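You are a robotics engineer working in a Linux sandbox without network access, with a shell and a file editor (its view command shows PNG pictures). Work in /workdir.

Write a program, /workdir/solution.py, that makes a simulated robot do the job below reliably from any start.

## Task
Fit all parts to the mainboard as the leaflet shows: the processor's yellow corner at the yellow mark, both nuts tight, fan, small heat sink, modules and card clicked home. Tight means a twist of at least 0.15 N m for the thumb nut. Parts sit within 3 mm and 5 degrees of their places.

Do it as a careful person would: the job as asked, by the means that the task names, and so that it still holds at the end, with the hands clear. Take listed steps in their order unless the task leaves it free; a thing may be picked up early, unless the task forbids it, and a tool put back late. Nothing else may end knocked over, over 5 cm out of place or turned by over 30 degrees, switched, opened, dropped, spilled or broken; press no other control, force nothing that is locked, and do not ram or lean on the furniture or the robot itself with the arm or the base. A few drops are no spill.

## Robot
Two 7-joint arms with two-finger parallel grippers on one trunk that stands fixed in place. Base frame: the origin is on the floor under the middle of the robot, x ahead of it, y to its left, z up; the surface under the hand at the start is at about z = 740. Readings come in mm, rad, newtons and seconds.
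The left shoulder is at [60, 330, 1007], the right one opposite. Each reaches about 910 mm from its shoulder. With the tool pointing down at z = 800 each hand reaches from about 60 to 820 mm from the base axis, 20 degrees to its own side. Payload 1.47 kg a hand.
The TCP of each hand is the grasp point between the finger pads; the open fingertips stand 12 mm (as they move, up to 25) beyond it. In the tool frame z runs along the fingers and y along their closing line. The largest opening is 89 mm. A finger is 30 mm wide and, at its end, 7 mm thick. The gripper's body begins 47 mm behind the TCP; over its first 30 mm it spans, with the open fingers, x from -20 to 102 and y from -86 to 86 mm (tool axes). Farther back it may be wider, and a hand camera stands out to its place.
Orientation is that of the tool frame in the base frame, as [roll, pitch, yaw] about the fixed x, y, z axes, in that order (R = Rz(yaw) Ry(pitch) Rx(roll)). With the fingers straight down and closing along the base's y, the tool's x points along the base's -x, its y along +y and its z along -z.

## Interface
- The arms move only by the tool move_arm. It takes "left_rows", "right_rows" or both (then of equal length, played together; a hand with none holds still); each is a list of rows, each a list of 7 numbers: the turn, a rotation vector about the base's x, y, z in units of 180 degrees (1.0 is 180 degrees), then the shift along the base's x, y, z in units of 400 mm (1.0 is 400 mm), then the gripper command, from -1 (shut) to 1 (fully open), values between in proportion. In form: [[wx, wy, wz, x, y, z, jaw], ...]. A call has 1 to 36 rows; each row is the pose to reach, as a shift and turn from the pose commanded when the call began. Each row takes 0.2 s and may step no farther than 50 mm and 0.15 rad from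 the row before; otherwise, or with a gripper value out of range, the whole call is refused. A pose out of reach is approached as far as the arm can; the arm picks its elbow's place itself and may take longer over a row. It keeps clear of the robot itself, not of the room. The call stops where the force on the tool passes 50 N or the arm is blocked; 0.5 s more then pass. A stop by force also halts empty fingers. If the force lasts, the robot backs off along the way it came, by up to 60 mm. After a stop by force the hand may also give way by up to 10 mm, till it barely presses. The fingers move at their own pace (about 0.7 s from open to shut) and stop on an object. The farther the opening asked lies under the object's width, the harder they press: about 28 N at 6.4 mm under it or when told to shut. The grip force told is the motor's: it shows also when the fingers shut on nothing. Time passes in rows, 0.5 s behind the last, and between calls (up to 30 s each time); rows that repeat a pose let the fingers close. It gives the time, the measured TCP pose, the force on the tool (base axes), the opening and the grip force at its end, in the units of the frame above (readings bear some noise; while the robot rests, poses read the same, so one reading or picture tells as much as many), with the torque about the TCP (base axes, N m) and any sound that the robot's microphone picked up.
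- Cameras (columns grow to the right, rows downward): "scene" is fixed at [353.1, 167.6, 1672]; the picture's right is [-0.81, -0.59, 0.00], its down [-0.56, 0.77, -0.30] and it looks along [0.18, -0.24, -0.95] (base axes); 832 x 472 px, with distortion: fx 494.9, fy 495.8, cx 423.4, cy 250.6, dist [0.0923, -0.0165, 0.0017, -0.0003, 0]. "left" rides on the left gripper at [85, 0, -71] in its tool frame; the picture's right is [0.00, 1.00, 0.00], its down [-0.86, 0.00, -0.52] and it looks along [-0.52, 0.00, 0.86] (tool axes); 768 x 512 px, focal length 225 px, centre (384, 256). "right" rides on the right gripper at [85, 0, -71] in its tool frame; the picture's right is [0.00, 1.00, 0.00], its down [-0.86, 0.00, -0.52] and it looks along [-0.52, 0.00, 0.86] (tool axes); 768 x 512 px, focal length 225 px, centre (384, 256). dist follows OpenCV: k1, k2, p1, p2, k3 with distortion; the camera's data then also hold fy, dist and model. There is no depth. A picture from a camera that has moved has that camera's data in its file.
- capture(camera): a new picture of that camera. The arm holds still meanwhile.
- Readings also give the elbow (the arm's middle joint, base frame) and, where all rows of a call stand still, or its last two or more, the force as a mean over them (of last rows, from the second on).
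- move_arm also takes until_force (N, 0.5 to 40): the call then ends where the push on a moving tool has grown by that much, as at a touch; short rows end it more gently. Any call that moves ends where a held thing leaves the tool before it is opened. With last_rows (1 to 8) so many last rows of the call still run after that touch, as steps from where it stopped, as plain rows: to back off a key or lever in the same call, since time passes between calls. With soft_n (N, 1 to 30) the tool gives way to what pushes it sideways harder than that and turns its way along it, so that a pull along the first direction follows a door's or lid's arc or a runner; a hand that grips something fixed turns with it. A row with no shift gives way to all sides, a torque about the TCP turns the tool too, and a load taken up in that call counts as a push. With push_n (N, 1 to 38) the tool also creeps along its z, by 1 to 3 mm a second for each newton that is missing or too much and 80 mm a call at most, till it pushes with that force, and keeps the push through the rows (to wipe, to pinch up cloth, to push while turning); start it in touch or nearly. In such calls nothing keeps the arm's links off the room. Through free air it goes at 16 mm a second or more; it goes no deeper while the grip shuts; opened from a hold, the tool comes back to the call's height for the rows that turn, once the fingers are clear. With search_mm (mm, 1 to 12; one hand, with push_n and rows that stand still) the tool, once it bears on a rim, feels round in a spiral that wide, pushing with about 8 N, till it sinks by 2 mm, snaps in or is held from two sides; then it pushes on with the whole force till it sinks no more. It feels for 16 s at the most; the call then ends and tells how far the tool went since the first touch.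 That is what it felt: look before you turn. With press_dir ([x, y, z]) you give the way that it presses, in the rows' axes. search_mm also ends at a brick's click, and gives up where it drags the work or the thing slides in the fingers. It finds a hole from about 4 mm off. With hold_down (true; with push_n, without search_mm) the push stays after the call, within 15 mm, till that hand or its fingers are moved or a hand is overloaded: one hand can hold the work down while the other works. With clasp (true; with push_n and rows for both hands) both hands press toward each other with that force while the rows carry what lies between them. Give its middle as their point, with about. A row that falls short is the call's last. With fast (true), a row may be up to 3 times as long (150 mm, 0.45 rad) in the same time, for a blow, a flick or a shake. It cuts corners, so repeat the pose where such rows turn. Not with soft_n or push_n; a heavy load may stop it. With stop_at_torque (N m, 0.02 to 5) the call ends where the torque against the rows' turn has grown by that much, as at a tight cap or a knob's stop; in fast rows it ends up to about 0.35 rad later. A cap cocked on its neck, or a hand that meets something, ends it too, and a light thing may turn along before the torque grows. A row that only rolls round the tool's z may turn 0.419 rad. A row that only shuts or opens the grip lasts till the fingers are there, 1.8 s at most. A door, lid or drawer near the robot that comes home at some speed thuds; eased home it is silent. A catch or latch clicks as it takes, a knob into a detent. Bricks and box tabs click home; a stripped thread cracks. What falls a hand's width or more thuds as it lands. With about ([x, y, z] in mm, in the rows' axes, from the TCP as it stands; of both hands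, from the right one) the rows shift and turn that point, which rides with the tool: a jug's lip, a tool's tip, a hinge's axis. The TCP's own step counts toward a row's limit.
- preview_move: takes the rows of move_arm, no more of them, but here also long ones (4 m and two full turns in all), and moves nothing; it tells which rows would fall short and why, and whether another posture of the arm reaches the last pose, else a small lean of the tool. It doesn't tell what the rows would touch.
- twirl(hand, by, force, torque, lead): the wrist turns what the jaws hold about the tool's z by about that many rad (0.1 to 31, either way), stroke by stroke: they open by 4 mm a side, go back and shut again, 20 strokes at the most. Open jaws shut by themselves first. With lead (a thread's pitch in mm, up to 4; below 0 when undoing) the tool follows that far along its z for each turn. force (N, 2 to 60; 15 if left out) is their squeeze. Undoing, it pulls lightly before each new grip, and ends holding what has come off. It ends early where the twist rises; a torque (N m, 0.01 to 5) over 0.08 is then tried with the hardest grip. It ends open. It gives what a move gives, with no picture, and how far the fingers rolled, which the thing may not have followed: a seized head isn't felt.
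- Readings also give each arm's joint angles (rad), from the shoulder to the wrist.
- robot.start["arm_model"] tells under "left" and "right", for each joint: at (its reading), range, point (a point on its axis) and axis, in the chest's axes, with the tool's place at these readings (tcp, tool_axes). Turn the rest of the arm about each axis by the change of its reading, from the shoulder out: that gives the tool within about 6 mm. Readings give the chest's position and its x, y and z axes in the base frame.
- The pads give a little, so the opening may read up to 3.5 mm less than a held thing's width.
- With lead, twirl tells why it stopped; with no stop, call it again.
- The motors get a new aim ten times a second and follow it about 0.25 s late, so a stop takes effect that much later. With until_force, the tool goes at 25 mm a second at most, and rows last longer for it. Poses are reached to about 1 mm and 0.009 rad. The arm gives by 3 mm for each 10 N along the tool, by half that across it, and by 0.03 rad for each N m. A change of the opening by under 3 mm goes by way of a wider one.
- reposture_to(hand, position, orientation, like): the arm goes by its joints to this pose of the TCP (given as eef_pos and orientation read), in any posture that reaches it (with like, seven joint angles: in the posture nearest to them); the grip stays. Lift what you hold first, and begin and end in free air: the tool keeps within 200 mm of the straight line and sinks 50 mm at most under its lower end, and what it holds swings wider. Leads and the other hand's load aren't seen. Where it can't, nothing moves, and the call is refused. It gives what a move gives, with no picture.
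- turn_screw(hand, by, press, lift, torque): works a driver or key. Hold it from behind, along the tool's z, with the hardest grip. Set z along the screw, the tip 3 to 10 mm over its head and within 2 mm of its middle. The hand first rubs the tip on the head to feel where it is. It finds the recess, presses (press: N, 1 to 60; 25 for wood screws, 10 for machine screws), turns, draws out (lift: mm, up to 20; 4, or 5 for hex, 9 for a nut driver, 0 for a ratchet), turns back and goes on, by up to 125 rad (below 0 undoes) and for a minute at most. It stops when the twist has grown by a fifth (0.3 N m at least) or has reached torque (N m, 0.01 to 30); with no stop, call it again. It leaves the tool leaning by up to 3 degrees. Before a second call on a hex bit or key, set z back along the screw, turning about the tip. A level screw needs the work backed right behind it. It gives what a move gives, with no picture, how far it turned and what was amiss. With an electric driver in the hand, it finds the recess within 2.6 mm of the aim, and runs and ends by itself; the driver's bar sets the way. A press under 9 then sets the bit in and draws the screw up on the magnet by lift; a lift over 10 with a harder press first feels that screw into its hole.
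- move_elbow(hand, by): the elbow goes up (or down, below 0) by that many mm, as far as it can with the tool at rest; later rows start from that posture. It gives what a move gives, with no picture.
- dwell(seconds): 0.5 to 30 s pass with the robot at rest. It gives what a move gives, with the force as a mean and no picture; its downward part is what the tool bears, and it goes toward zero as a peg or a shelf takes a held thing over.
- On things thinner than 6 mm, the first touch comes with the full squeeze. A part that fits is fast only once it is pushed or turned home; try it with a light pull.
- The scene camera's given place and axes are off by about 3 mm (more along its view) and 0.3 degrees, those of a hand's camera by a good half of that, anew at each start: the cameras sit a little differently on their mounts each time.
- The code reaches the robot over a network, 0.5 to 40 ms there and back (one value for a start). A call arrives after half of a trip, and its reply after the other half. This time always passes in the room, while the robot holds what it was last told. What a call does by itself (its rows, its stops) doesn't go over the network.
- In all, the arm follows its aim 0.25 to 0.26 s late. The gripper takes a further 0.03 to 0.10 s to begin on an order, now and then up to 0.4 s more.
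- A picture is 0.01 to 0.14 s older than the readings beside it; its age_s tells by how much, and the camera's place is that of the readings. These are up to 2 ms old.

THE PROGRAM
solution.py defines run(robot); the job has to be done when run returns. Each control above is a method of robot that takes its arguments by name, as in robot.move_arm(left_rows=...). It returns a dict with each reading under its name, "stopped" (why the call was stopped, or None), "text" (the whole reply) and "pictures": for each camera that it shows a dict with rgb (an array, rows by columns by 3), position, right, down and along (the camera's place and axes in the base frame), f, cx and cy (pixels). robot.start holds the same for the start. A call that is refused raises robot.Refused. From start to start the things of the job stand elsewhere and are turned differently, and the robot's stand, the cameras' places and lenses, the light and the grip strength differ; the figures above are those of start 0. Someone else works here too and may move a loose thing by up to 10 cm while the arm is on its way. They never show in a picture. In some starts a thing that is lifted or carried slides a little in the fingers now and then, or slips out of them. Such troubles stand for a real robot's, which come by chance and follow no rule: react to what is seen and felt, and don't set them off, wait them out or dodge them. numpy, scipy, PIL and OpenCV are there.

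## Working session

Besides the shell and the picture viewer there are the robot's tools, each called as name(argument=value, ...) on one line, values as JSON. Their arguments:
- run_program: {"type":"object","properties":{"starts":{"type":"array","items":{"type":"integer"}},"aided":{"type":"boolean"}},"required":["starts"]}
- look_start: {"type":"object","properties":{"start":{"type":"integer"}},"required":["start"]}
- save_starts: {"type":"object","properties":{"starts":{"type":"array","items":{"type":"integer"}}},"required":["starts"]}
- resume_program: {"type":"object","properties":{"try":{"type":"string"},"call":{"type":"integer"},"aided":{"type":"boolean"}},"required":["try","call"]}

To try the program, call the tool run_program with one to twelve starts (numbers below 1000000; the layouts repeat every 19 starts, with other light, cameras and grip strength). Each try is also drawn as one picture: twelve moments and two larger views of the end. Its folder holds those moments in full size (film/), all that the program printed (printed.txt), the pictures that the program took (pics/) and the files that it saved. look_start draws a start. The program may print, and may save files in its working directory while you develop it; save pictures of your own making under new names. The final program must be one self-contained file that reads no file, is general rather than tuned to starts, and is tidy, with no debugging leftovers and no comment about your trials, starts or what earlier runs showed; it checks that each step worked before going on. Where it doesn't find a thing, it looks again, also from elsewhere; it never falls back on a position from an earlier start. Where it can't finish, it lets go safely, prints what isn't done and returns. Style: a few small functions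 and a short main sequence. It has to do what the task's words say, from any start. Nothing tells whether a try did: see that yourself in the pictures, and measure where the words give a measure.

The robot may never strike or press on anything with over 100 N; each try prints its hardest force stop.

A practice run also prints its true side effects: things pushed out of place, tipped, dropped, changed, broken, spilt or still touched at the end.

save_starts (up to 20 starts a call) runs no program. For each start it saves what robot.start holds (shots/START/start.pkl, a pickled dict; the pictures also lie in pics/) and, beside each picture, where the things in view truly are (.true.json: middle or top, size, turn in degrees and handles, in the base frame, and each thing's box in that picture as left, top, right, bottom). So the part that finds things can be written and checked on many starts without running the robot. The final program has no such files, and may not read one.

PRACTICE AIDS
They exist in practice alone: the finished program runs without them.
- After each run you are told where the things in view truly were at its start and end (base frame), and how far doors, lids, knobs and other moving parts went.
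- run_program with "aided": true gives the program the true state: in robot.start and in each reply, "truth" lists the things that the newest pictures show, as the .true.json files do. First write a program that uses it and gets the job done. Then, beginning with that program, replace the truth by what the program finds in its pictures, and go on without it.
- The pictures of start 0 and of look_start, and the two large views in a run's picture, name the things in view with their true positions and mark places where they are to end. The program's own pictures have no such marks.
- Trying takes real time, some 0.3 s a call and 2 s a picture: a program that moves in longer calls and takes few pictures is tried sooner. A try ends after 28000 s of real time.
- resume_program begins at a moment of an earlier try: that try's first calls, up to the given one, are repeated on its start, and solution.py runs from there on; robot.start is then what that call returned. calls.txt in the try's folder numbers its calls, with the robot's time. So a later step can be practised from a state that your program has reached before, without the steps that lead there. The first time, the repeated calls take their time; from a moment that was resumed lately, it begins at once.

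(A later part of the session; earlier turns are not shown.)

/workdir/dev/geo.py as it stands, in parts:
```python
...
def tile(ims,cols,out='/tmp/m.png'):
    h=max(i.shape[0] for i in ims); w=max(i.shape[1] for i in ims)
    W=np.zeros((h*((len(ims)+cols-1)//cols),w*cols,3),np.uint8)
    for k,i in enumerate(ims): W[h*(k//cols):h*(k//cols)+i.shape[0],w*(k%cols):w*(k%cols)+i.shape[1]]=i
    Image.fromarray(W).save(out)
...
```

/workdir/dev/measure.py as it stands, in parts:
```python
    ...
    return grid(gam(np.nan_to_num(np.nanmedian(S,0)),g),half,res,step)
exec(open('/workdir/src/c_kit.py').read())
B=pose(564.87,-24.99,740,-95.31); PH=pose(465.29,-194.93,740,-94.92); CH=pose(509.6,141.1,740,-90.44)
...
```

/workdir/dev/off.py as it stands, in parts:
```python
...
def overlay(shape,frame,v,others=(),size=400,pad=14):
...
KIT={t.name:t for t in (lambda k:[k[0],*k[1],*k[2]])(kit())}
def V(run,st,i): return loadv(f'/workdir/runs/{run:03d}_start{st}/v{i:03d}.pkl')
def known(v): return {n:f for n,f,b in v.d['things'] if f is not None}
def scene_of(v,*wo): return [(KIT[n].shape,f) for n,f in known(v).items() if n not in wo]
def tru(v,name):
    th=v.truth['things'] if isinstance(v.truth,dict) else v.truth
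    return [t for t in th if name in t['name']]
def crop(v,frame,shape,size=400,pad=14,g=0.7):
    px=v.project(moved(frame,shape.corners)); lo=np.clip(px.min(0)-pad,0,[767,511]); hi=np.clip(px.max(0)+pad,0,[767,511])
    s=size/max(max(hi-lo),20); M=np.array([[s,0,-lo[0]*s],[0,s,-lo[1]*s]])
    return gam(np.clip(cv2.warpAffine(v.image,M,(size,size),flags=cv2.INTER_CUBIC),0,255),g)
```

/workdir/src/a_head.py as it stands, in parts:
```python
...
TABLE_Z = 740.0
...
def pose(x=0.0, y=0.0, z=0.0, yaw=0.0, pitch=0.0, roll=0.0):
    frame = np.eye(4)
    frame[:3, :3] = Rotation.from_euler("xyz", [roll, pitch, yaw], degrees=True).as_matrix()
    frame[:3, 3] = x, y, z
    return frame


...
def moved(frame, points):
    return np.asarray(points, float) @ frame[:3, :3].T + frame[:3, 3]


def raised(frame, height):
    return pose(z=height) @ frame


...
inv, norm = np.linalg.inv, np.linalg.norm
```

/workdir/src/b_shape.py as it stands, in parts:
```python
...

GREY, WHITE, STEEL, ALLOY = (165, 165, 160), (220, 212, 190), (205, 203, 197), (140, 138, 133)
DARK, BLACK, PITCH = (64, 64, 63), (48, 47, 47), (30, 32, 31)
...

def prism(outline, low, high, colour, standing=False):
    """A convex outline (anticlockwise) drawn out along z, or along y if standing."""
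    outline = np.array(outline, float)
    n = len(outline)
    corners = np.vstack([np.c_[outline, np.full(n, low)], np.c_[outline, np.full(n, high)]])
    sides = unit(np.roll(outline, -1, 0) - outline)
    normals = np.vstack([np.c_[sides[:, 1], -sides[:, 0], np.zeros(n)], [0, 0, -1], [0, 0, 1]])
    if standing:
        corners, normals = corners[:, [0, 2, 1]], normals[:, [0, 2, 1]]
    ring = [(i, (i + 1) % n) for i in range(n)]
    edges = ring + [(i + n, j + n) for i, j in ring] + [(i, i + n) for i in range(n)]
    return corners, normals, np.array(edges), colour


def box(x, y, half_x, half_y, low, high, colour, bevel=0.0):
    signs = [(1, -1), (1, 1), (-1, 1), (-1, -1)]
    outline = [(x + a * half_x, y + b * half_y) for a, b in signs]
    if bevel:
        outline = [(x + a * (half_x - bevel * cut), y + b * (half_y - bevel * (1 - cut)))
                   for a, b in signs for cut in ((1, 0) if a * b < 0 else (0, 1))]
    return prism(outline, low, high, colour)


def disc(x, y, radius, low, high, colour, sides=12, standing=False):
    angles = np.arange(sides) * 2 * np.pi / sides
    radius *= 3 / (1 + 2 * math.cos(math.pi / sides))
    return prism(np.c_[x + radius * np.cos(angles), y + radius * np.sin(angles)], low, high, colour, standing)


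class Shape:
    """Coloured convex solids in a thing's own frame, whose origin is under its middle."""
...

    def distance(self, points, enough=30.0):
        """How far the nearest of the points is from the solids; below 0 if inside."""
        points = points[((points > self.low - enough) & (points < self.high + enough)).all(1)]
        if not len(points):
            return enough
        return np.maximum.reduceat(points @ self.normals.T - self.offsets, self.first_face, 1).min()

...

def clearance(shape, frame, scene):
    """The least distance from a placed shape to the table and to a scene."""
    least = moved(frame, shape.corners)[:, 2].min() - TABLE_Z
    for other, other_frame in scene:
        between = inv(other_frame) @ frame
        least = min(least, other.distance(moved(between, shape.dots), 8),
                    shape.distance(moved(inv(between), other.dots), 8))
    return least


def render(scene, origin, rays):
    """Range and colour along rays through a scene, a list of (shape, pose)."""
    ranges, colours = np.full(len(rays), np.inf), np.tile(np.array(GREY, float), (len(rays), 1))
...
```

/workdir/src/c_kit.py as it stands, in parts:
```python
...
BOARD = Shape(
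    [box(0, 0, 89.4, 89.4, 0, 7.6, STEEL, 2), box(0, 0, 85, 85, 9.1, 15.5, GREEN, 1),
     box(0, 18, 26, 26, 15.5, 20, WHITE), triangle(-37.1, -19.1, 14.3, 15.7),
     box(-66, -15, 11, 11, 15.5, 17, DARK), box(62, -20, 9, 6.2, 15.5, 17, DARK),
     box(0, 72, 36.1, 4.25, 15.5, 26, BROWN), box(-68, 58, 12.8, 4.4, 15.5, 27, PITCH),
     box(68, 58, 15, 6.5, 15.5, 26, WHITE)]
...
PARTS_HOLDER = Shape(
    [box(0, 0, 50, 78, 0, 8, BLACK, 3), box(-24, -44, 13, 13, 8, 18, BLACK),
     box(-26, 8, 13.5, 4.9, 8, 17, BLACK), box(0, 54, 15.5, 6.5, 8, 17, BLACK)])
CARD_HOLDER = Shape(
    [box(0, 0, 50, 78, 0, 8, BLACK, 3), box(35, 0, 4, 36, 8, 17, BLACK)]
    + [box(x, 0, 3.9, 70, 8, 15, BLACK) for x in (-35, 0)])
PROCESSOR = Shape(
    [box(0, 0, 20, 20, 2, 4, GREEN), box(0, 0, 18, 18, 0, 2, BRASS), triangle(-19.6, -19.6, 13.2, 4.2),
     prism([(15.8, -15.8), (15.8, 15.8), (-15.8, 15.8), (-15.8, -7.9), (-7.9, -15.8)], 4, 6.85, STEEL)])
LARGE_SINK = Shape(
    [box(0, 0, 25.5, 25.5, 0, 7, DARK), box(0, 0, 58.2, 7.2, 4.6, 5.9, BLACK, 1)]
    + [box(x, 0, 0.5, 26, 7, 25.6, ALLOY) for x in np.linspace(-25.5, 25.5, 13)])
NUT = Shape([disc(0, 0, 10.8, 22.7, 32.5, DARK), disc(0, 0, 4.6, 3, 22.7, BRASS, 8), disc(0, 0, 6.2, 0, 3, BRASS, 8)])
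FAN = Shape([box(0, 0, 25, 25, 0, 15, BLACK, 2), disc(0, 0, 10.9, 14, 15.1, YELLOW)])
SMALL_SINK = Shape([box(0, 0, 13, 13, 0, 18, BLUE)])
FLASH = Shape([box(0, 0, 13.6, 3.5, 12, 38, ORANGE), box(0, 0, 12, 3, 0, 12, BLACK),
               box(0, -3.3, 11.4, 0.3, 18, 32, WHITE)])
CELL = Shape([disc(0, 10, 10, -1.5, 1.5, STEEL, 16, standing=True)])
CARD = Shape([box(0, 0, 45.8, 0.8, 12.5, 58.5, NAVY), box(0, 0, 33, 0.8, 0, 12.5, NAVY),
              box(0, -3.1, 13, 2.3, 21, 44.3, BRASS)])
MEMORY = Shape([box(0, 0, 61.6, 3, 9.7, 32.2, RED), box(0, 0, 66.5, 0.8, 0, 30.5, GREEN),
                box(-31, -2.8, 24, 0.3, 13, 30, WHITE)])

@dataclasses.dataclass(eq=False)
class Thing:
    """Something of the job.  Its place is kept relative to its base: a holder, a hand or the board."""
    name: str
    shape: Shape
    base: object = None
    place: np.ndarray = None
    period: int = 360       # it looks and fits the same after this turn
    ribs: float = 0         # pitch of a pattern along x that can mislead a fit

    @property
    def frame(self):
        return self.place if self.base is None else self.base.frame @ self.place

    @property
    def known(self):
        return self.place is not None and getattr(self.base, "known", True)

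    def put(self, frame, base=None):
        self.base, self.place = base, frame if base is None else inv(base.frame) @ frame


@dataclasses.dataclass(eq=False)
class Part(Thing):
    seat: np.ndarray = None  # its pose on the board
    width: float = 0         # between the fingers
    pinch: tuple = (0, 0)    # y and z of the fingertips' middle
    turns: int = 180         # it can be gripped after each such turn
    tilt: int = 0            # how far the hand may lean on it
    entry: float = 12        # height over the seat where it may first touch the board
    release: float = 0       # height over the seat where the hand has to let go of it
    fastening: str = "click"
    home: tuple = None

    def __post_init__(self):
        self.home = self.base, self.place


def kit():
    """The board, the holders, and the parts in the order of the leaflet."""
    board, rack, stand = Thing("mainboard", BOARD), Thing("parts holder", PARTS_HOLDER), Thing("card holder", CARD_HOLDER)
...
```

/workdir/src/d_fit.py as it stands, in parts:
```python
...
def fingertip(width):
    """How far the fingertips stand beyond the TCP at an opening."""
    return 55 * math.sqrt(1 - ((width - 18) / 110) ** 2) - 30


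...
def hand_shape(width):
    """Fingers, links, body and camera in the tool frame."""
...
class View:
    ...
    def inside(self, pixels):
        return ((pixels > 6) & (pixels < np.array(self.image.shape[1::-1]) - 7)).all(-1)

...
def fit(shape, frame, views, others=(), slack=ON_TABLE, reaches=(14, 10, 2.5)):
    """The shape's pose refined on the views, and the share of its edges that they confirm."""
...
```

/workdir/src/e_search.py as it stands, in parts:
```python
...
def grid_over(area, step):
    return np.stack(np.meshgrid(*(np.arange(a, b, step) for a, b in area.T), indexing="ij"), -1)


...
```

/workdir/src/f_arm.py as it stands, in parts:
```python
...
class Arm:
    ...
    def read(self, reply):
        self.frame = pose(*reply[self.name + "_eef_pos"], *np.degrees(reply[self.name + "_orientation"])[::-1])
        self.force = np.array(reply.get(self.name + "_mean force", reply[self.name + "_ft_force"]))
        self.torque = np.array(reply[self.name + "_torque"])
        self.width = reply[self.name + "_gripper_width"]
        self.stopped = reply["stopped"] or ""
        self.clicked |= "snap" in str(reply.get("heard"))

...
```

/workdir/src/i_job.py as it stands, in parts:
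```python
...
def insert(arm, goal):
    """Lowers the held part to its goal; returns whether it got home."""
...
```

```bash
cd /workdir; export OMP_NUM_THREADS=1; python3 - <<'E'
p='src/c_kit.py'; s=open(p).read()
s=s.replace('''    [box(0, 0, 25.5, 25.5, 0, 7, DARK), box(0, 0, 58.2, 7.2, 4.6, 5.9, BLACK, 1)]''','''    [box(0, 0, 26, 26, 0, 7, ALLOY), box(0, 0, 25, 25.8, 7, 7.1, DARK), box(0, 0, 58.2, 7.2, 4.6, 5.9, BLACK, 1)]''').replace('(140, 138, 133)','(170, 168, 162)')
open(p,'w').write(s)
E
cat > /tmp/a5.py <<'E'
exec(open('/workdir/dev/off.py').read())
import re,collections
R=collections.defaultdict(list)
for st in (1,2,4,8,10,13):
    L=open(f'/workdir/runs/010_start{st}/log.txt').read()
    for seg in L.split('===== ')[1:]:
        n=seg.split('\n')[0]
        if n not in KIT or 'lost' in seg: continue
        ids=[int(x) for x in re.findall(r'look v(\d+)',seg)][1:3]
        v0=V(10,st,ids[0]); place=inv(v0.hand)@known(v0)[n]; S=KIT[n].shape; mid=(S.low+S.high)/2+[0,0,2.4*('large' in n)]
        for i in ids:
            v=V(10,st,i); f=v.hand@place; T=tru(v,n.replace('first ','').replace('second ',''))
            if not T: continue
            t=min(T,key=lambda t:norm(t['centre']-moved(f,mid))); e=np.array(t['centre'])-moved(f,mid)
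            row=[*(e@v.hand[:3,:2]),e[2],t['tilt']]
            for sl in ((.01,.01,5,.01,.01,.01),):
                r=[fit(S,raised(f,-d),[v],scene_of(v,n),sl,(6,2.5)) for d in (0,4)]
                row+=[r[0][0][2,3]-f[2,3],r[0][1],r[1][0][2,3]-f[2,3],r[1][1]]
            R[n.split()[-2 if ' ' in n else 0]].append(row)
for n,r in R.items():
    r=np.array(r); print(n,len(r),'truth xy sd',r[:,:2].mean(0),r[:,:2].std(0),'tilt',r[:,3].max(),'score',r[:,5].min().round(2),r[:,5].mean().round(2)); print('   true z',r[:,2].round(1)); print('   est0  ',r[:,4].round(1)); print('   est4  ',r[:,6].round(1)); print('   dscore',((r[:,7]-r[:,5])*100).round())
E
python3 /tmp/a5.py
```

```text
processor 12 truth xy sd [ 0.36 -0.06] [0.46 0.27] tilt 2.0 score 0.46 0.69
   true z [-0.2 -0.2 -0.5  0.3  0.1 -0.7  0.5 -0.2 -0.5  0.2 -0.2 -0.4]
   est0   [ 0.9  1.1 -0.4 -0.1  1.7 -0.3 -0.8  0.1 -0.6 -0.2 -0.7 -0.4]
   est4   [-1.5 -1.5 -0.4  0.  -0.5 -0.2 -0.8  0.  -0.6 -0.2 -0.7 -0.3]
   dscore [-19. -39.   0.  -1.   9.   2.  -2.   0.  -2.   0.   1.   1.]
heat 24 truth xy sd [ 0.07 -0.09] [0.56 0.32] tilt 1.0 score 0.35 0.61
   true z [ 0.3  0.4 -0.2 -0.3  0.1 -0.2 -0.2  0.   0.3 -0.4  0.2  0.1 -0.1 -0.  -0.3 -0.2 -0.  -0.2 -1.1 -1.8 -0.4 -0.1  0.5  0.6]
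   est0   [ 0.2  0.2 -1.4 -2.   0.5  0.5  0.2  0.   0.1  0.1 -0.7 -0.8 -0.4 -0.4 -1.1 -1.3 -0.7 -0.6 -1.7 -1.5  0.2  0.2 -0.6 -0.8]
   est4   [-4.9 -4.9 -1.4 -2.1 -4.4 -4.4  0.2 -0.  -5.1 -5.1 -0.6 -0.9 -0.4 -0.4 -1.1 -1.4 -0.7 -0.6 -1.7 -1.5 -4.8 -4.8 -0.6 -0.9]
   dscore [-30. -31.  -6.   3. -26. -25.  -0.   0. -21. -22.   0.   4.  -0.  -0.   2.   3.   1.  -0.   2.  -1. -13. -16.   0.   0.]
thumb 24 truth xy sd [-0.02  0.07] [0.53 0.33] tilt 3.0 score 0.29 0.47
   true z [ 0.4  0.6  1.   0.8  0.7  0.5  0.8  0.3  0.   0.6  0.4  0.2  0.5  0.2 -0.4  0.6  0.  -0.6  0.7  0.1  0.2  0.5  0.5  0.7]
   est0   [ 0.1 -0.5 -0.2  0.5  0.9  0.  -0.1  0.4  1.   0.6  0.2  1.3 -0.5  0.3  0.5  0.   1.3  1.2 -0.   0.7  0.6  1.6 -0.4  0.4]
   est4   [ 0.1 -0.5 -0.2  0.6  0.6 -0.  -0.1  0.4  0.9  0.6  0.2  1.2 -0.5  0.3  0.5  0.1  1.3  1.1 -0.1  0.7  0.6  1.6 -0.4  0.4]
   dscore [-1.  0.  1.  0. -5. -2.  2. -4. -2.  1.  2.  6.  2. -1.  0.  2.  0. -4. -1. -1. -1.  6.  0.  0.]
fan 12 truth xy sd [ -9.03 -12.08] [21.18 27.42] tilt 1.0 score 0.0 0.74
   true z [-2.7 -2.7 -0.6 -0.5 -0.3 -0.3 -0.5 -0.7 -0.3  0.1 -0.4 -0. ]
   est0   [-3.3 -3.2 -0.5 -0.3  0.2 -0.1  0.   0.  -0.2 -0.4  0.1  0. ]
   est4   [-3.3 -3.3 -0.5 -0.4  0.1 -0.1 -4.  -4.  -0.2 -0.5  0.1 -0.1]
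   dscore [ 0. -2.  1.  1. -4.  0.  0.  0. -0.  0. -0.  0.]
flash 10 truth xy sd [-0.51  0.1 ] [0.44 0.27] tilt 1.0 score 0.31 0.47
   true z [-0.2  0.2  0.5 -0.2 -0.  -0.1 -3.3 -3.  -0.3  0.2]
   est0   [-1.  -1.2 -0.7 -0.6 -0.1 -0.3 -4.1 -4.1 -1.  -0.9]
   est4   [-1.1 -1.2 -0.5 -0.7 -0.1 -0.3 -4.2 -4.2 -0.9 -0.9]
   dscore [ 0.  0.  8. -4.  0.  0.  0.  0.  4.  0.]
clock 8 truth xy sd [0.52 0.01] [0.43 0.27] tilt 1.0 score 0.0 0.35
   true z [-1.4 -1.4 -0.  -0.1 -0.5 -0.5 -1.2 -1. ]
   est0   [ 0.6 -1.6 -0.8 -0.8  0.   0.   0.  -0.6]
   est4   [-5.2 -1.6 -0.8 -0.9 -4.  -4.  -0.6 -4. ]
   dscore [ -6.   0.   0.   0.   0.   0.  77. -77.]
video 8 truth xy sd [-0.21  0.03] [0.39 0.4 ] tilt 1.0 score 0.38 0.5
   true z [-0.7  0.1 -0.6 -0.7 -0.4 -0.6 -0.4 -0.5]
   est0   [-0.6 -0.6 -0.2 -0.3  0.8 -0.1 -0.6 -0.5]
   est4   [-0.6 -0.7 -0.2 -0.2 -0.1 -0.2 -0.6 -0.6]
   dscore [ 0.  1.  0.  1. -2.  2. -0.  2.]
memory 16 truth xy sd [-0.22 -0.03] [0.3  0.27] tilt 1.0 score 0.51 0.64
   true z [-3.5 -3.4  0.3  0.1 -0.   0.2 -0.2 -0.5 -0.3 -0.1  0.2  0.  -0.2 -0.2  0.4  0.1]
   est0   [-3.6 -3.3 -1.1 -1.1 -2.1 -2.5 -2.3 -2.3 -1.6 -1.6 -1.5  3.6 -1.4 -1.4 -1.5 -1.2]
   est4   [-4.9 -5.  -1.4 -1.3 -2.1 -2.6 -2.3 -2.3 -1.6 -1.7 -1.5 -2.2 -1.5 -1.5 -1.4 -1.3]
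   dscore [ 5.  5. -0. -0.  4.  1.  3.  2. -1. -3.  1. -2. -1. -0.  0. -4.]
```

```bash
cd /workdir; export OMP_NUM_THREADS=1; grep -c 'plan fan' runs/010_start*/log.txt | tr '\n' ' '; cat > /tmp/a6.py <<'E'
exec(open('/workdir/dev/off.py').read())
import re
L=open(f'/workdir/runs/010_start4/log.txt').read(); ims=[];im2=[]
for n in ('first memory module','video card','flash module','clock cell'):
    seg=L.split('===== '+n)[1]; ids=[int(x) for x in re.findall(r'look v(\d+)',seg)][1:3]
    v=V(10,4,ids[0]); f=known(v)[n]; ims.append(crop(v,f,KIT[n].shape,330)); im2.append(overlay(KIT[n].shape,f,v,scene_of(v,n),330))
tile(ims+im2,4)
E
python3 /tmp/a6.py
```

```text
runs/010_start0/log.txt:0 runs/010_start1/log.txt:1 runs/010_start10/log.txt:1 runs/010_start13/log.txt:1 runs/010_start16/log.txt:0 runs/010_start17/log.txt:0 runs/010_start2/log.txt:1 runs/010_start3/log.txt:0 runs/010_start4/log.txt:1 runs/010_start6/log.txt:1 runs/010_start8/log.txt:2 runs/010_start9/log.txt:1 
```

View /tmp/m.png

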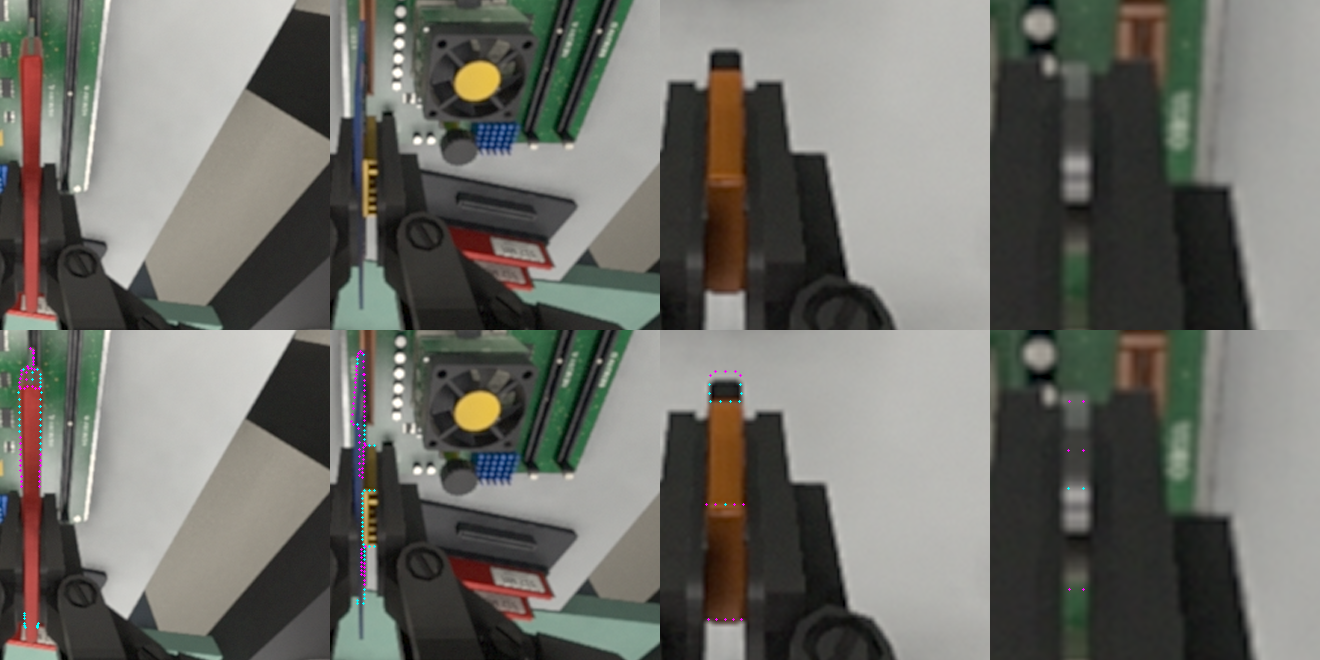

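```bash
cd /workdir; cp -r src /tmp/src_010; python3 - <<'E'
p='src/b_shape.py'; s=open(p).read()
s=s.replace('''def prism(outline, low, high, colour, standing=False):
    """A convex outline (anticlockwise) drawn out along z, or along y if standing."""''','''def prism(outline, low, high, colour):
    """A convex outline (anticlockwise) drawn out along z."""''').replace('''    if standing:
        corners, normals = corners[:, [0, 2, 1]], normals[:, [0, 2, 1]]
''','').replace("sides=12, standing=False):","sides=12):").replace("low, high, colour, standing)","low, high, colour)")
s=s.replace('''def clearance(shape, frame, scene):
    """The least distance from a placed shape to the table and to a scene."""
    least = moved(frame, shape.corners)[:, 2].min() - TABLE_Z
    for other, other_frame in scene:
        between = inv(other_frame) @ frame
        least = min(least, other.distance(moved(between, shape.dots), 8),
                    shape.distance(moved(inv(between), other.dots), 8))
    return least
''','''def clearance(shape, frame, scene):
    """The least distance, up to 5, from a placed shape to a scene; below 0 if they overlap."""
    least = 5.0
    for other, other_frame in scene:
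        between = inv(other_frame) @ frame
        least = other.distance(moved(between, shape.dots), least)
        if least >= 0:
            least = shape.distance(moved(inv(between), other.dots), least)
        if least < 0:
            break
    return least
''').replace('''    def distance(self, points, enough=30.0):
        """How far the nearest of the points is from the solids; below 0 if inside."""''','''    def distance(self, points, enough):
        """How far the nearest of the points is from the solids, up to `enough`; below 0 if inside."""''').replace('''        return np.maximum.reduceat(points @ self.normals.T - self.offsets, self.first_face, 1).min()''','''        return min(enough, np.maximum.reduceat(points @ self.normals.T - self.offsets, self.first_face, 1).min())''')
open(p,'w').write(s)

p='src/c_kit.py'; s=open(p).read()
s=s.replace("CELL = Shape([disc(0, 10, 10, -1.5, 1.5, STEEL, 16, standing=True)])","CELL = Shape([disc(0, 0, 10, -1.5, 1.5, STEEL, 16)])")
s=s[:s.index('@dataclasses.dataclass(eq=False)\nclass Part')]+'''@dataclasses.dataclass(eq=False)
class Part(Thing):
    seat: np.ndarray = None   # its pose on the board
    pinches: tuple = ()       # closing axes, middle and half sizes of the blocks that the fingers can grip
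    fastening: str = "click"
    push: float = 4           # the force that brings it home, N
    entry: float = 12         # height over the seat where it may first touch the board
    release: float = 0        # height over the seat where the hand has to let go of it
    home: tuple = None

    def __post_init__(self):
        self.home = self.base, self.place


def kit():
    """The board, the holders, and the parts in the order of the leaflet."""
    board, rack, stand = Thing("mainboard", BOARD), Thing("parts holder", PARTS_HOLDER), Thing("card holder", CARD_HOLDER)
    parts = [Part("processor", PROCESSOR, rack, pose(-24, -44, 18), seat=pose(0, 18, 20), fastening="press", push=10,
                  release=8.4, pinches=(("xy", (0, 0, 3), (20, 20, 1)), ("z", (0, 0, 3.4), (14, 14, 3.4)))),
             Part("large heat sink", LARGE_SINK, period=180, ribs=4.25, seat=pose(0, 18, 26.8), fastening="rest", entry=16,
                  pinches=(("y", (0, 0, 13), (26, 26, 12.6)), ("x", (0, 0, 16.6), (26, 26, 9))))]
    parts += [Part(f"{which} thumb nut", NUT, rack, pose(30, y, 8), period=30, seat=pose(x, 18, 32.7), fastening="screw",
                   entry=14, release=4.9, pinches=(("y", (0, 0, 27.6), (1, 10.8, 4.9)), ("y", (0, 0, 13), (1, 4.6, 9)),
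                                                   ("z", (0, 0, 16.25), (4, 4, 16.25))))
              for which, y, x in (("first", -6, 50), ("second", -52, -50))]
    parts += [Part("fan", FAN, period=90, seat=pose(0, 18, 51.5), push=10, entry=8,
                   pinches=(("y", (0, 0, 7.5), (23, 25, 7.5)), ("z", (0, 0, 7.5), (24, 24, 7.5)))),
              Part("small heat sink", SMALL_SINK, period=90, seat=pose(-66, -15, 16.8), push=10, entry=6,
                   pinches=(("y", (0, 0, 9), (13, 13, 9)), ("z", (0, 0, 9), (13, 13, 9)))),
              Part("flash module", FLASH, rack, pose(0, 54, 8), seat=pose(68, 58, 17), push=15,
                   pinches=(("y", (0, 0, 25), (13.6, 3.5, 13)), ("x", (0, 0, 25), (13.6, 3.5, 13)),
                            ("z", (0, 0, 19), (12, 3, 19)))),
              Part("clock cell", CELL, rack, pose(-26, 8, 18, roll=90), period=45, seat=pose(-68, 58, 26.6, roll=90),
                   fastening="rest", release=0.6, pinches=(("z", (0, 0, 0), (7, 7, 1.5)), ("y", (0, 0, 0), (1, 10, 1.5)))),
              Part("video card", CARD, stand, pose(35, 0, 8, 90, 0, 2), seat=pose(0, 72, 16.8), push=21,
                   pinches=(("y", (0, -2.3, 32.6), (13, 3.1, 11.6)), ("y", (0, 0, 35.5), (45, 0.8, 23)),
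                            ("z", (0, 0, 29.25), (33, 0.8, 29.25))))]
    parts += [Part(f"{which} memory module", MEMORY, stand, pose(x, 0, 8, 90, 0, 2), seat=pose(0, y, 17), push=21, entry=16,
                   pinches=(("y", (0, 0, 21), (61, 3.2, 11.2)), ("z", (0, 0, 16.1), (61, 0.8, 16.1))))
              for which, x, y in (("first", 0, -43), ("second", -35, -67))]
    return board, [rack, stand], parts
'''
s=s.replace('''    def put(self, frame, base=None):''','''    def alike(self, frame):
        """The poses that cannot be told from this one."""
        return [frame @ pose(yaw=turn) for turn in range(0, 360, self.period)]

    def put(self, frame, base=None):''')
open(p,'w').write(s)
E
cat > src/h_plan.py <<'E'


# ---------------------------------------------------------------- choosing grips

PLAY = 11  # how much wider than a part the fingers open
ACROSS = {"x": pose(yaw=90), "y": pose(), "z": pose(roll=90)}

Grip = collections.namedtuple("Grip", "cost hand width")     # the hand's pose in the part's frame
Hold = collections.namedtuple("Hold", "cost arm grip frame")  # an arm with a grip on the part at a pose


def pinch_grips(block, half_x, width, half_z):
    """Grips that close along the y axis of a block: from all round, at several places and depths."""
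    face = np.insert(grid_over(np.array([[-1, -1], [1.01, 1.01]]), 0.05).reshape(-1, 2) * (half_x, half_z), 1, 0, 1)
    full = min(1, 15 / half_x) * min(1, 9 / half_z) if half_x > half_z else min(1, 15 / half_z) * min(1, 9 / half_x)
    for angle in range(0, 360, 15):
        x, _, z = (face @ pose(pitch=angle)[:3, :3]).T
        for aside in np.linspace(-1, 1, 9) * (x.max() + 11):
            under = z[abs(x - aside) < 15]
            for depth in (1.5, 2.5, 5, 7.5, 10, 13, 18):
                share = min(1, (under < under.min() + depth).sum() / len(face) / full)
                hand = block @ pose(pitch=angle) @ pose(aside, 0, under.min() + depth - fingertip(width))
                for flip in (0, 180):
                    yield Grip(3 * (1 - share) + 10 / depth + abs(aside) / 6, hand @ pose(yaw=flip), width)


@functools.lru_cache(None)
def grips(shape, pinches):
    """All grips in which the fingers touch the part only where they should, the best first."""
    found = []
    for rank, (axes, middle, halves) in enumerate(pinches):
        for axis in axes:
            half_x, half_y, half_z = abs(np.array(halves) @ ACROSS[axis][:3, :3])
            for grip in pinch_grips(pose(*middle) @ ACROSS[axis], half_x, 2 * half_y, half_z):
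                if clearance(hand_shape(round(grip.width + 2)), grip.hand, [(shape, np.eye(4))]) > 0:
                    found.append(grip._replace(cost=grip.cost + 2 * rank))
    return sorted(found, key=lambda grip: grip.cost)


def crowding(bench, hand, width, play, *without):
    """How little room the hand has at a pose and on its way there; infinite if none."""
    shape, scene = hand_shape(round(width + play)), bench.scene(*without)
    floor = moved(hand, hand_shape(round(width)).corners)[:, 2].min() - TABLE_Z
    room = floor + 0.5
    for back in (0, 20):
        room = min(room, clearance(shape, hand @ pose(z=-back), scene)) if room >= 0 else room
    x, y, height = moved(raised(hand, -TABLE_Z), shape.corners).T
    (_, right), (far, left) = bench.area
    beyond = max(0, *(x - far - 10 - height / 2), *(np.maximum(right - y, y - left)[height < 100] - 25))
    return max(0, 2 - room) + beyond / 4 if room >= 0 else math.inf


def best_holds(bench, part, frames, play):
    """A function that gives the easiest Hold of an arm with a grip, at one of the frames."""
    def best_hold(arm, grip, enough=math.inf):
        best = Hold(math.inf, arm, grip, None)
        for strain, frame in sorted(((arm.strain(f @ grip.hand), f) for f in frames), key=lambda s: s[0]):
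            if strain < min(best.cost, enough):
                cost = strain + crowding(bench, frame @ grip.hand, grip.width, play, part)
                best = Hold(cost, arm, grip, frame) if cost < best.cost else best
        return best
    return best_hold
E
echo
```

```text
(no output)
```

```bash
cd /workdir; ls; ls src dev; wc -l src/*.py; cat src/a_head.py src/b_shape.py src/c_kit.py
```

```text
__pycache__
dev
pics
runs
shots
solution.py
src
start0
dev:
ba.py
build.sh
geo.py
layouts.pkl
lib0.py
lib1.py
measure.py
mont.py
off.py
prof.py
res.sh
trace.py

src:
a_head.py
b_shape.py
c_kit.py
d_fit.py
e_search.py
f_arm.py
g_bench.py
h_plan.py
i_job.py
   69 src/a_head.py
  103 src/b_shape.py
  113 src/c_kit.py
  164 src/d_fit.py
   83 src/e_search.py
  152 src/f_arm.py
  131 src/g_bench.py
   62 src/h_plan.py
  209 src/i_job.py
 1086 total
"""Assembles the mainboard kit in the order of its leaflet.

Every thing is described by a few convex solids.  The hand cameras find a thing
by matching its top view, then by fitting its edges.  Each part is picked up,
measured in the fingers, pressed home by force and checked before the next.
Lengths are in mm, angles in degrees unless said otherwise.
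"""
import dataclasses
import functools
import itertools
import math

import cv2
import numpy as np
from scipy.spatial.transform import Rotation

TABLE_Z = 740.0


class Trouble(Exception):
    """A step did not work."""


class Lost(Trouble):
    """A part is not where it was thought to be."""


# ---------------------------------------------------------------- poses

def pose(x=0.0, y=0.0, z=0.0, yaw=0.0, pitch=0.0, roll=0.0):
    frame = np.eye(4)
    frame[:3, :3] = Rotation.from_euler("xyz", [roll, pitch, yaw], degrees=True).as_matrix()
    frame[:3, 3] = x, y, z
    return frame


def nudge(step):
    """The pose of a small shift (3 values) and rotation vector (3 values)."""
    frame = np.eye(4)
    frame[:3, :3] = cv2.Rodrigues(np.radians(step[3:6]))[0]
    frame[:3, 3] = step[:3]
    return frame


def gap(a, b):
    """Shift and rotation vector from pose a to pose b, in a's axes."""
    between = inv(a) @ b
    return np.r_[between[:3, 3], Rotation.from_matrix(between[:3, :3]).as_rotvec(degrees=True)]


def moved(frame, points):
    return np.asarray(points, float) @ frame[:3, :3].T + frame[:3, 3]


def raised(frame, height):
    return pose(z=height) @ frame


def yaw_of(frame):
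    return math.degrees(math.atan2(-frame[0, 1], frame[1, 1]))


def unit(vectors):
    return vectors / np.maximum(np.linalg.norm(vectors, axis=-1, keepdims=True), 1e-9)


inv, norm = np.linalg.inv, np.linalg.norm


# ---------------------------------------------------------------- shapes

GREY, WHITE, STEEL, ALLOY = (165, 165, 160), (220, 212, 190), (205, 203, 197), (140, 138, 133)
DARK, BLACK, PITCH = (64, 64, 63), (48, 47, 47), (30, 32, 31)
GREEN, YELLOW, BRASS, BROWN = (52, 100, 58), (232, 188, 50), (120, 90, 36), (100, 62, 40)
RED, ORANGE, BLUE, NAVY = (175, 48, 42), (228, 122, 60), (42, 70, 132), (42, 58, 108)


def prism(outline, low, high, colour):
    """A convex outline (anticlockwise) drawn out along z."""
    outline = np.array(outline, float)
    n = len(outline)
    corners = np.vstack([np.c_[outline, np.full(n, low)], np.c_[outline, np.full(n, high)]])
    sides = unit(np.roll(outline, -1, 0) - outline)
    normals = np.vstack([np.c_[sides[:, 1], -sides[:, 0], np.zeros(n)], [0, 0, -1], [0, 0, 1]])
    ring = [(i, (i + 1) % n) for i in range(n)]
    edges = ring + [(i + n, j + n) for i, j in ring] + [(i, i + n) for i in range(n)]
    return corners, normals, np.array(edges), colour


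def box(x, y, half_x, half_y, low, high, colour, bevel=0.0):
    signs = [(1, -1), (1, 1), (-1, 1), (-1, -1)]
    outline = [(x + a * half_x, y + b * half_y) for a, b in signs]
    if bevel:
        outline = [(x + a * (half_x - bevel * cut), y + b * (half_y - bevel * (1 - cut)))
                   for a, b in signs for cut in ((1, 0) if a * b < 0 else (0, 1))]
    return prism(outline, low, high, colour)


def disc(x, y, radius, low, high, colour, sides=12):
    angles = np.arange(sides) * 2 * np.pi / sides
    radius *= 3 / (1 + 2 * math.cos(math.pi / sides))
    return prism(np.c_[x + radius * np.cos(angles), y + radius * np.sin(angles)], low, high, colour)


class Shape:
    """Coloured convex solids in a thing's own frame, whose origin is under its middle."""

    def __init__(self, solids):
        corners, normals, edges, colours = zip(*solids)
        self.solids = list(solids)
        self.corners = np.vstack(corners)
        self.normals = np.vstack(normals)
        self.offsets = np.hstack([(c @ n.T).max(0) for c, n in zip(corners, normals)])
        firsts = np.cumsum([0] + [len(c) for c in corners])
        self.edges = np.vstack([e + first for e, first in zip(edges, firsts)])
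        counts = [len(n) for n in normals]
        self.first_face = np.cumsum([0] + counts[:-1])
        self.owner = np.repeat(np.arange(len(counts)), counts)
        self.colours = np.array(colours, float)[self.owner]
        self.low, self.high = self.corners.min(0), self.corners.max(0)
        self.dots = np.vstack([np.linspace(a, b, int(norm(b - a) / 7) + 2)[:-1]
                               for a, b in self.corners[self.edges]] + [self.corners])

    def distance(self, points, enough):
        """How far the nearest of the points is from the solids, up to `enough`; below 0 if inside."""
        points = points[((points > self.low - enough) & (points < self.high + enough)).all(1)]
        if not len(points):
            return enough
        return min(enough, np.maximum.reduceat(points @ self.normals.T - self.offsets, self.first_face, 1).min())

    def cast(self, frame, origin, rays):
        """Range and shaded colour of what each ray meets first."""
        origin, rays = moved(inv(frame), origin), rays @ frame[:3, :3]
        ranges, colours = np.full(len(rays), np.inf), np.zeros((len(rays), 3))
        walls = (np.array([self.low, self.high])[:, None] - origin) / (rays + 1e-12)
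        near = np.flatnonzero(walls.min(0).max(1) <= walls.max(0).min(1))
        for some in np.array_split(near, len(near) // 2000 + 1):
            slope = (rays[some] @ self.normals.T + 1e-9).astype(np.float32)
            reach = (self.offsets - self.normals @ origin).astype(np.float32) / slope
            enter = np.where(slope < 0, reach, -np.inf)
            first = np.maximum.reduceat(enter, self.first_face, 1)
            last = np.minimum.reduceat(np.where(slope > 0, reach, np.inf), self.first_face, 1)
            first[(first > last) | (first < 0)] = np.inf
            face = np.where(self.owner == first.argmin(1)[:, None], enter, -np.inf).argmax(1)
            light = 0.55 + 0.45 * np.clip(self.normals[face] @ frame[2, :3], 0, 1)
            ranges[some], colours[some] = first.min(1), self.colours[face] * light[:, None]
        return ranges, colours


def clearance(shape, frame, scene):
    """The least distance, up to 5, from a placed shape to a scene; below 0 if they overlap."""
    least = 5.0
    for other, other_frame in scene:
        between = inv(other_frame) @ frame
        least = other.distance(moved(between, shape.dots), least)
        if least >= 0:
            least = shape.distance(moved(inv(between), other.dots), least)
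        if least < 0:
            break
    return least


def render(scene, origin, rays):
    """Range and colour along rays through a scene, a list of (shape, pose)."""
    ranges, colours = np.full(len(rays), np.inf), np.tile(np.array(GREY, float), (len(rays), 1))
    for shape, frame in scene:
        new_ranges, new_colours = shape.cast(frame, origin, rays)
        nearer = new_ranges < ranges
        ranges[nearer], colours[nearer] = new_ranges[nearer], new_colours[nearer]
    return ranges, colours


# ---------------------------------------------------------------- the kit

def triangle(x, y, leg, height):
    return prism([(x, y), (x + leg, y), (x, y + leg)], height - 0.5, height, YELLOW)


def both(values=(1,)):
    return [sign * value for value in values for sign in (-1, 1)]


BOARD = Shape(
    [box(0, 0, 89.4, 89.4, 0, 7.6, STEEL, 2), box(0, 0, 85, 85, 9.1, 15.5, GREEN, 1),
     box(0, 18, 26, 26, 15.5, 20, WHITE), triangle(-37.1, -19.1, 14.3, 15.7),
     box(-66, -15, 11, 11, 15.5, 17, DARK), box(62, -20, 9, 6.2, 15.5, 17, DARK),
     box(0, 72, 36.1, 4.25, 15.5, 26, BROWN), box(-68, 58, 12.8, 4.4, 15.5, 27, PITCH),
     box(68, 58, 15, 6.5, 15.5, 26, WHITE)]
    + [box(0, y, 70, 3.9, 15.5, 23.6, PITCH) for y in (-43, -67)]
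    + [box(x, y, 1.5, 3.9, 23.6, 32, PITCH) for x in both([68.5]) for y in (-43, -67)]
    + [box(x, 18 + y, 6.5, 6.5, 20, 27.2, WHITE) for x in both([17]) for y in both([17])]
    + [disc(x, y, 2.8, 15.5, 16.5, STEEL, 8) for x in both([79]) for y in both([79])]
    + [disc(x, 18, 4, 15.5, 28.5, BRASS, 6) for x in both([50])]
    + [disc(x, 18, 2.5, 28.5, 45, STEEL, 6) for x in both([50])])
PARTS_HOLDER = Shape(
    [box(0, 0, 50, 78, 0, 8, BLACK, 3), box(-24, -44, 13, 13, 8, 18, BLACK),
     box(-26, 8, 13.5, 4.9, 8, 17, BLACK), box(0, 54, 15.5, 6.5, 8, 17, BLACK)])
CARD_HOLDER = Shape(
    [box(0, 0, 50, 78, 0, 8, BLACK, 3), box(35, 0, 4, 36, 8, 17, BLACK)]
    + [box(x, 0, 3.9, 70, 8, 15, BLACK) for x in (-35, 0)])
PROCESSOR = Shape(
    [box(0, 0, 20, 20, 2, 4, GREEN), box(0, 0, 18, 18, 0, 2, BRASS), triangle(-19.6, -19.6, 13.2, 4.2),
     prism([(15.8, -15.8), (15.8, 15.8), (-15.8, 15.8), (-15.8, -7.9), (-7.9, -15.8)], 4, 6.85, STEEL)])
LARGE_SINK = Shape(
    [box(0, 0, 26, 26, 0, 7, ALLOY), box(0, 0, 25, 25.8, 7, 7.1, DARK), box(0, 0, 58.2, 7.2, 4.6, 5.9, BLACK, 1)]
    + [box(x, 0, 0.5, 26, 7, 25.6, ALLOY) for x in np.linspace(-25.5, 25.5, 13)])
NUT = Shape([disc(0, 0, 10.8, 22.7, 32.5, DARK), disc(0, 0, 4.6, 3, 22.7, BRASS, 8), disc(0, 0, 6.2, 0, 3, BRASS, 8)])
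FAN = Shape([box(0, 0, 25, 25, 0, 15, BLACK, 2), disc(0, 0, 10.9, 14, 15.1, YELLOW)])
SMALL_SINK = Shape([box(0, 0, 13, 13, 0, 18, BLUE)])
FLASH = Shape([box(0, 0, 13.6, 3.5, 12, 38, ORANGE), box(0, 0, 12, 3, 0, 12, BLACK),
               box(0, -3.3, 11.4, 0.3, 18, 32, WHITE)])
CELL = Shape([disc(0, 0, 10, -1.5, 1.5, STEEL, 16)])
CARD = Shape([box(0, 0, 45.8, 0.8, 12.5, 58.5, NAVY), box(0, 0, 33, 0.8, 0, 12.5, NAVY),
              box(0, -3.1, 13, 2.3, 21, 44.3, BRASS)])
MEMORY = Shape([box(0, 0, 61.6, 3, 9.7, 32.2, RED), box(0, 0, 66.5, 0.8, 0, 30.5, GREEN),
                box(-31, -2.8, 24, 0.3, 13, 30, WHITE)])


@dataclasses.dataclass(eq=False)
class Thing:
    """Something of the job.  Its place is kept relative to its base: a holder, a hand or the board."""
    name: str
    shape: Shape
    base: object = None
    place: np.ndarray = None
    period: int = 360       # it looks and fits the same after this turn
    ribs: float = 0         # pitch of a pattern along x that can mislead a fit

    @property
    def frame(self):
        return self.place if self.base is None else self.base.frame @ self.place

    @property
    def known(self):
        return self.place is not None and getattr(self.base, "known", True)

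    def alike(self, frame):
        """The poses that cannot be told from this one."""
        return [frame @ pose(yaw=turn) for turn in range(0, 360, self.period)]

    def put(self, frame, base=None):
        self.base, self.place = base, frame if base is None else inv(base.frame) @ frame


@dataclasses.dataclass(eq=False)
class Part(Thing):
    seat: np.ndarray = None   # its pose on the board
    pinches: tuple = ()       # closing axes, middle and half sizes of the blocks that the fingers can grip
    fastening: str = "click"
    push: float = 4           # the force that brings it home, N
    entry: float = 12         # height over the seat where it may first touch the board
    release: float = 0        # height over the seat where the hand has to let go of it
    home: tuple = None

    def __post_init__(self):
        self.home = self.base, self.place


def kit():
    """The board, the holders, and the parts in the order of the leaflet."""
    board, rack, stand = Thing("mainboard", BOARD), Thing("parts holder", PARTS_HOLDER), Thing("card holder", CARD_HOLDER)
    parts = [Part("processor", PROCESSOR, rack, pose(-24, -44, 18), seat=pose(0, 18, 20), fastening="press", push=10,
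                  release=8.4, pinches=(("xy", (0, 0, 3), (20, 20, 1)), ("z", (0, 0, 3.4), (14, 14, 3.4)))),
             Part("large heat sink", LARGE_SINK, period=180, ribs=4.25, seat=pose(0, 18, 26.8), fastening="rest", entry=16,
                  pinches=(("y", (0, 0, 13), (26, 26, 12.6)), ("x", (0, 0, 16.6), (26, 26, 9))))]
    parts += [Part(f"{which} thumb nut", NUT, rack, pose(30, y, 8), period=30, seat=pose(x, 18, 32.7), fastening="screw",
                   entry=14, release=4.9, pinches=(("y", (0, 0, 27.6), (1, 10.8, 4.9)), ("y", (0, 0, 13), (1, 4.6, 9)),
                                                   ("z", (0, 0, 16.25), (4, 4, 16.25))))
              for which, y, x in (("first", -6, 50), ("second", -52, -50))]
    parts += [Part("fan", FAN, period=90, seat=pose(0, 18, 51.5), push=10, entry=8,
                   pinches=(("y", (0, 0, 7.5), (23, 25, 7.5)), ("z", (0, 0, 7.5), (24, 24, 7.5)))),
              Part("small heat sink", SMALL_SINK, period=90, seat=pose(-66, -15, 16.8), push=10, entry=6,
                   pinches=(("y", (0, 0, 9), (13, 13, 9)), ("z", (0, 0, 9), (13, 13, 9)))),
              Part("flash module", FLASH, rack, pose(0, 54, 8), seat=pose(68, 58, 17), push=15,
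                   pinches=(("y", (0, 0, 25), (13.6, 3.5, 13)), ("x", (0, 0, 25), (13.6, 3.5, 13)),
                            ("z", (0, 0, 19), (12, 3, 19)))),
              Part("clock cell", CELL, rack, pose(-26, 8, 18, roll=90), period=45, seat=pose(-68, 58, 26.6, roll=90),
                   fastening="rest", release=0.6, pinches=(("z", (0, 0, 0), (7, 7, 1.5)), ("y", (0, 0, 0), (1, 10, 1.5)))),
              Part("video card", CARD, stand, pose(35, 0, 8, 90, 0, 2), seat=pose(0, 72, 16.8), push=21,
                   pinches=(("y", (0, -2.3, 32.6), (13, 3.1, 11.6)), ("y", (0, 0, 35.5), (45, 0.8, 23)),
                            ("z", (0, 0, 29.25), (33, 0.8, 29.25))))]
    parts += [Part(f"{which} memory module", MEMORY, stand, pose(x, 0, 8, 90, 0, 2), seat=pose(0, y, 17), push=21, entry=16,
                   pinches=(("y", (0, 0, 21), (61, 3.2, 11.2)), ("z", (0, 0, 16.1), (61, 0.8, 16.1))))
              for which, x, y in (("first", 0, -43), ("second", -35, -67))]
    return board, [rack, stand], parts
```

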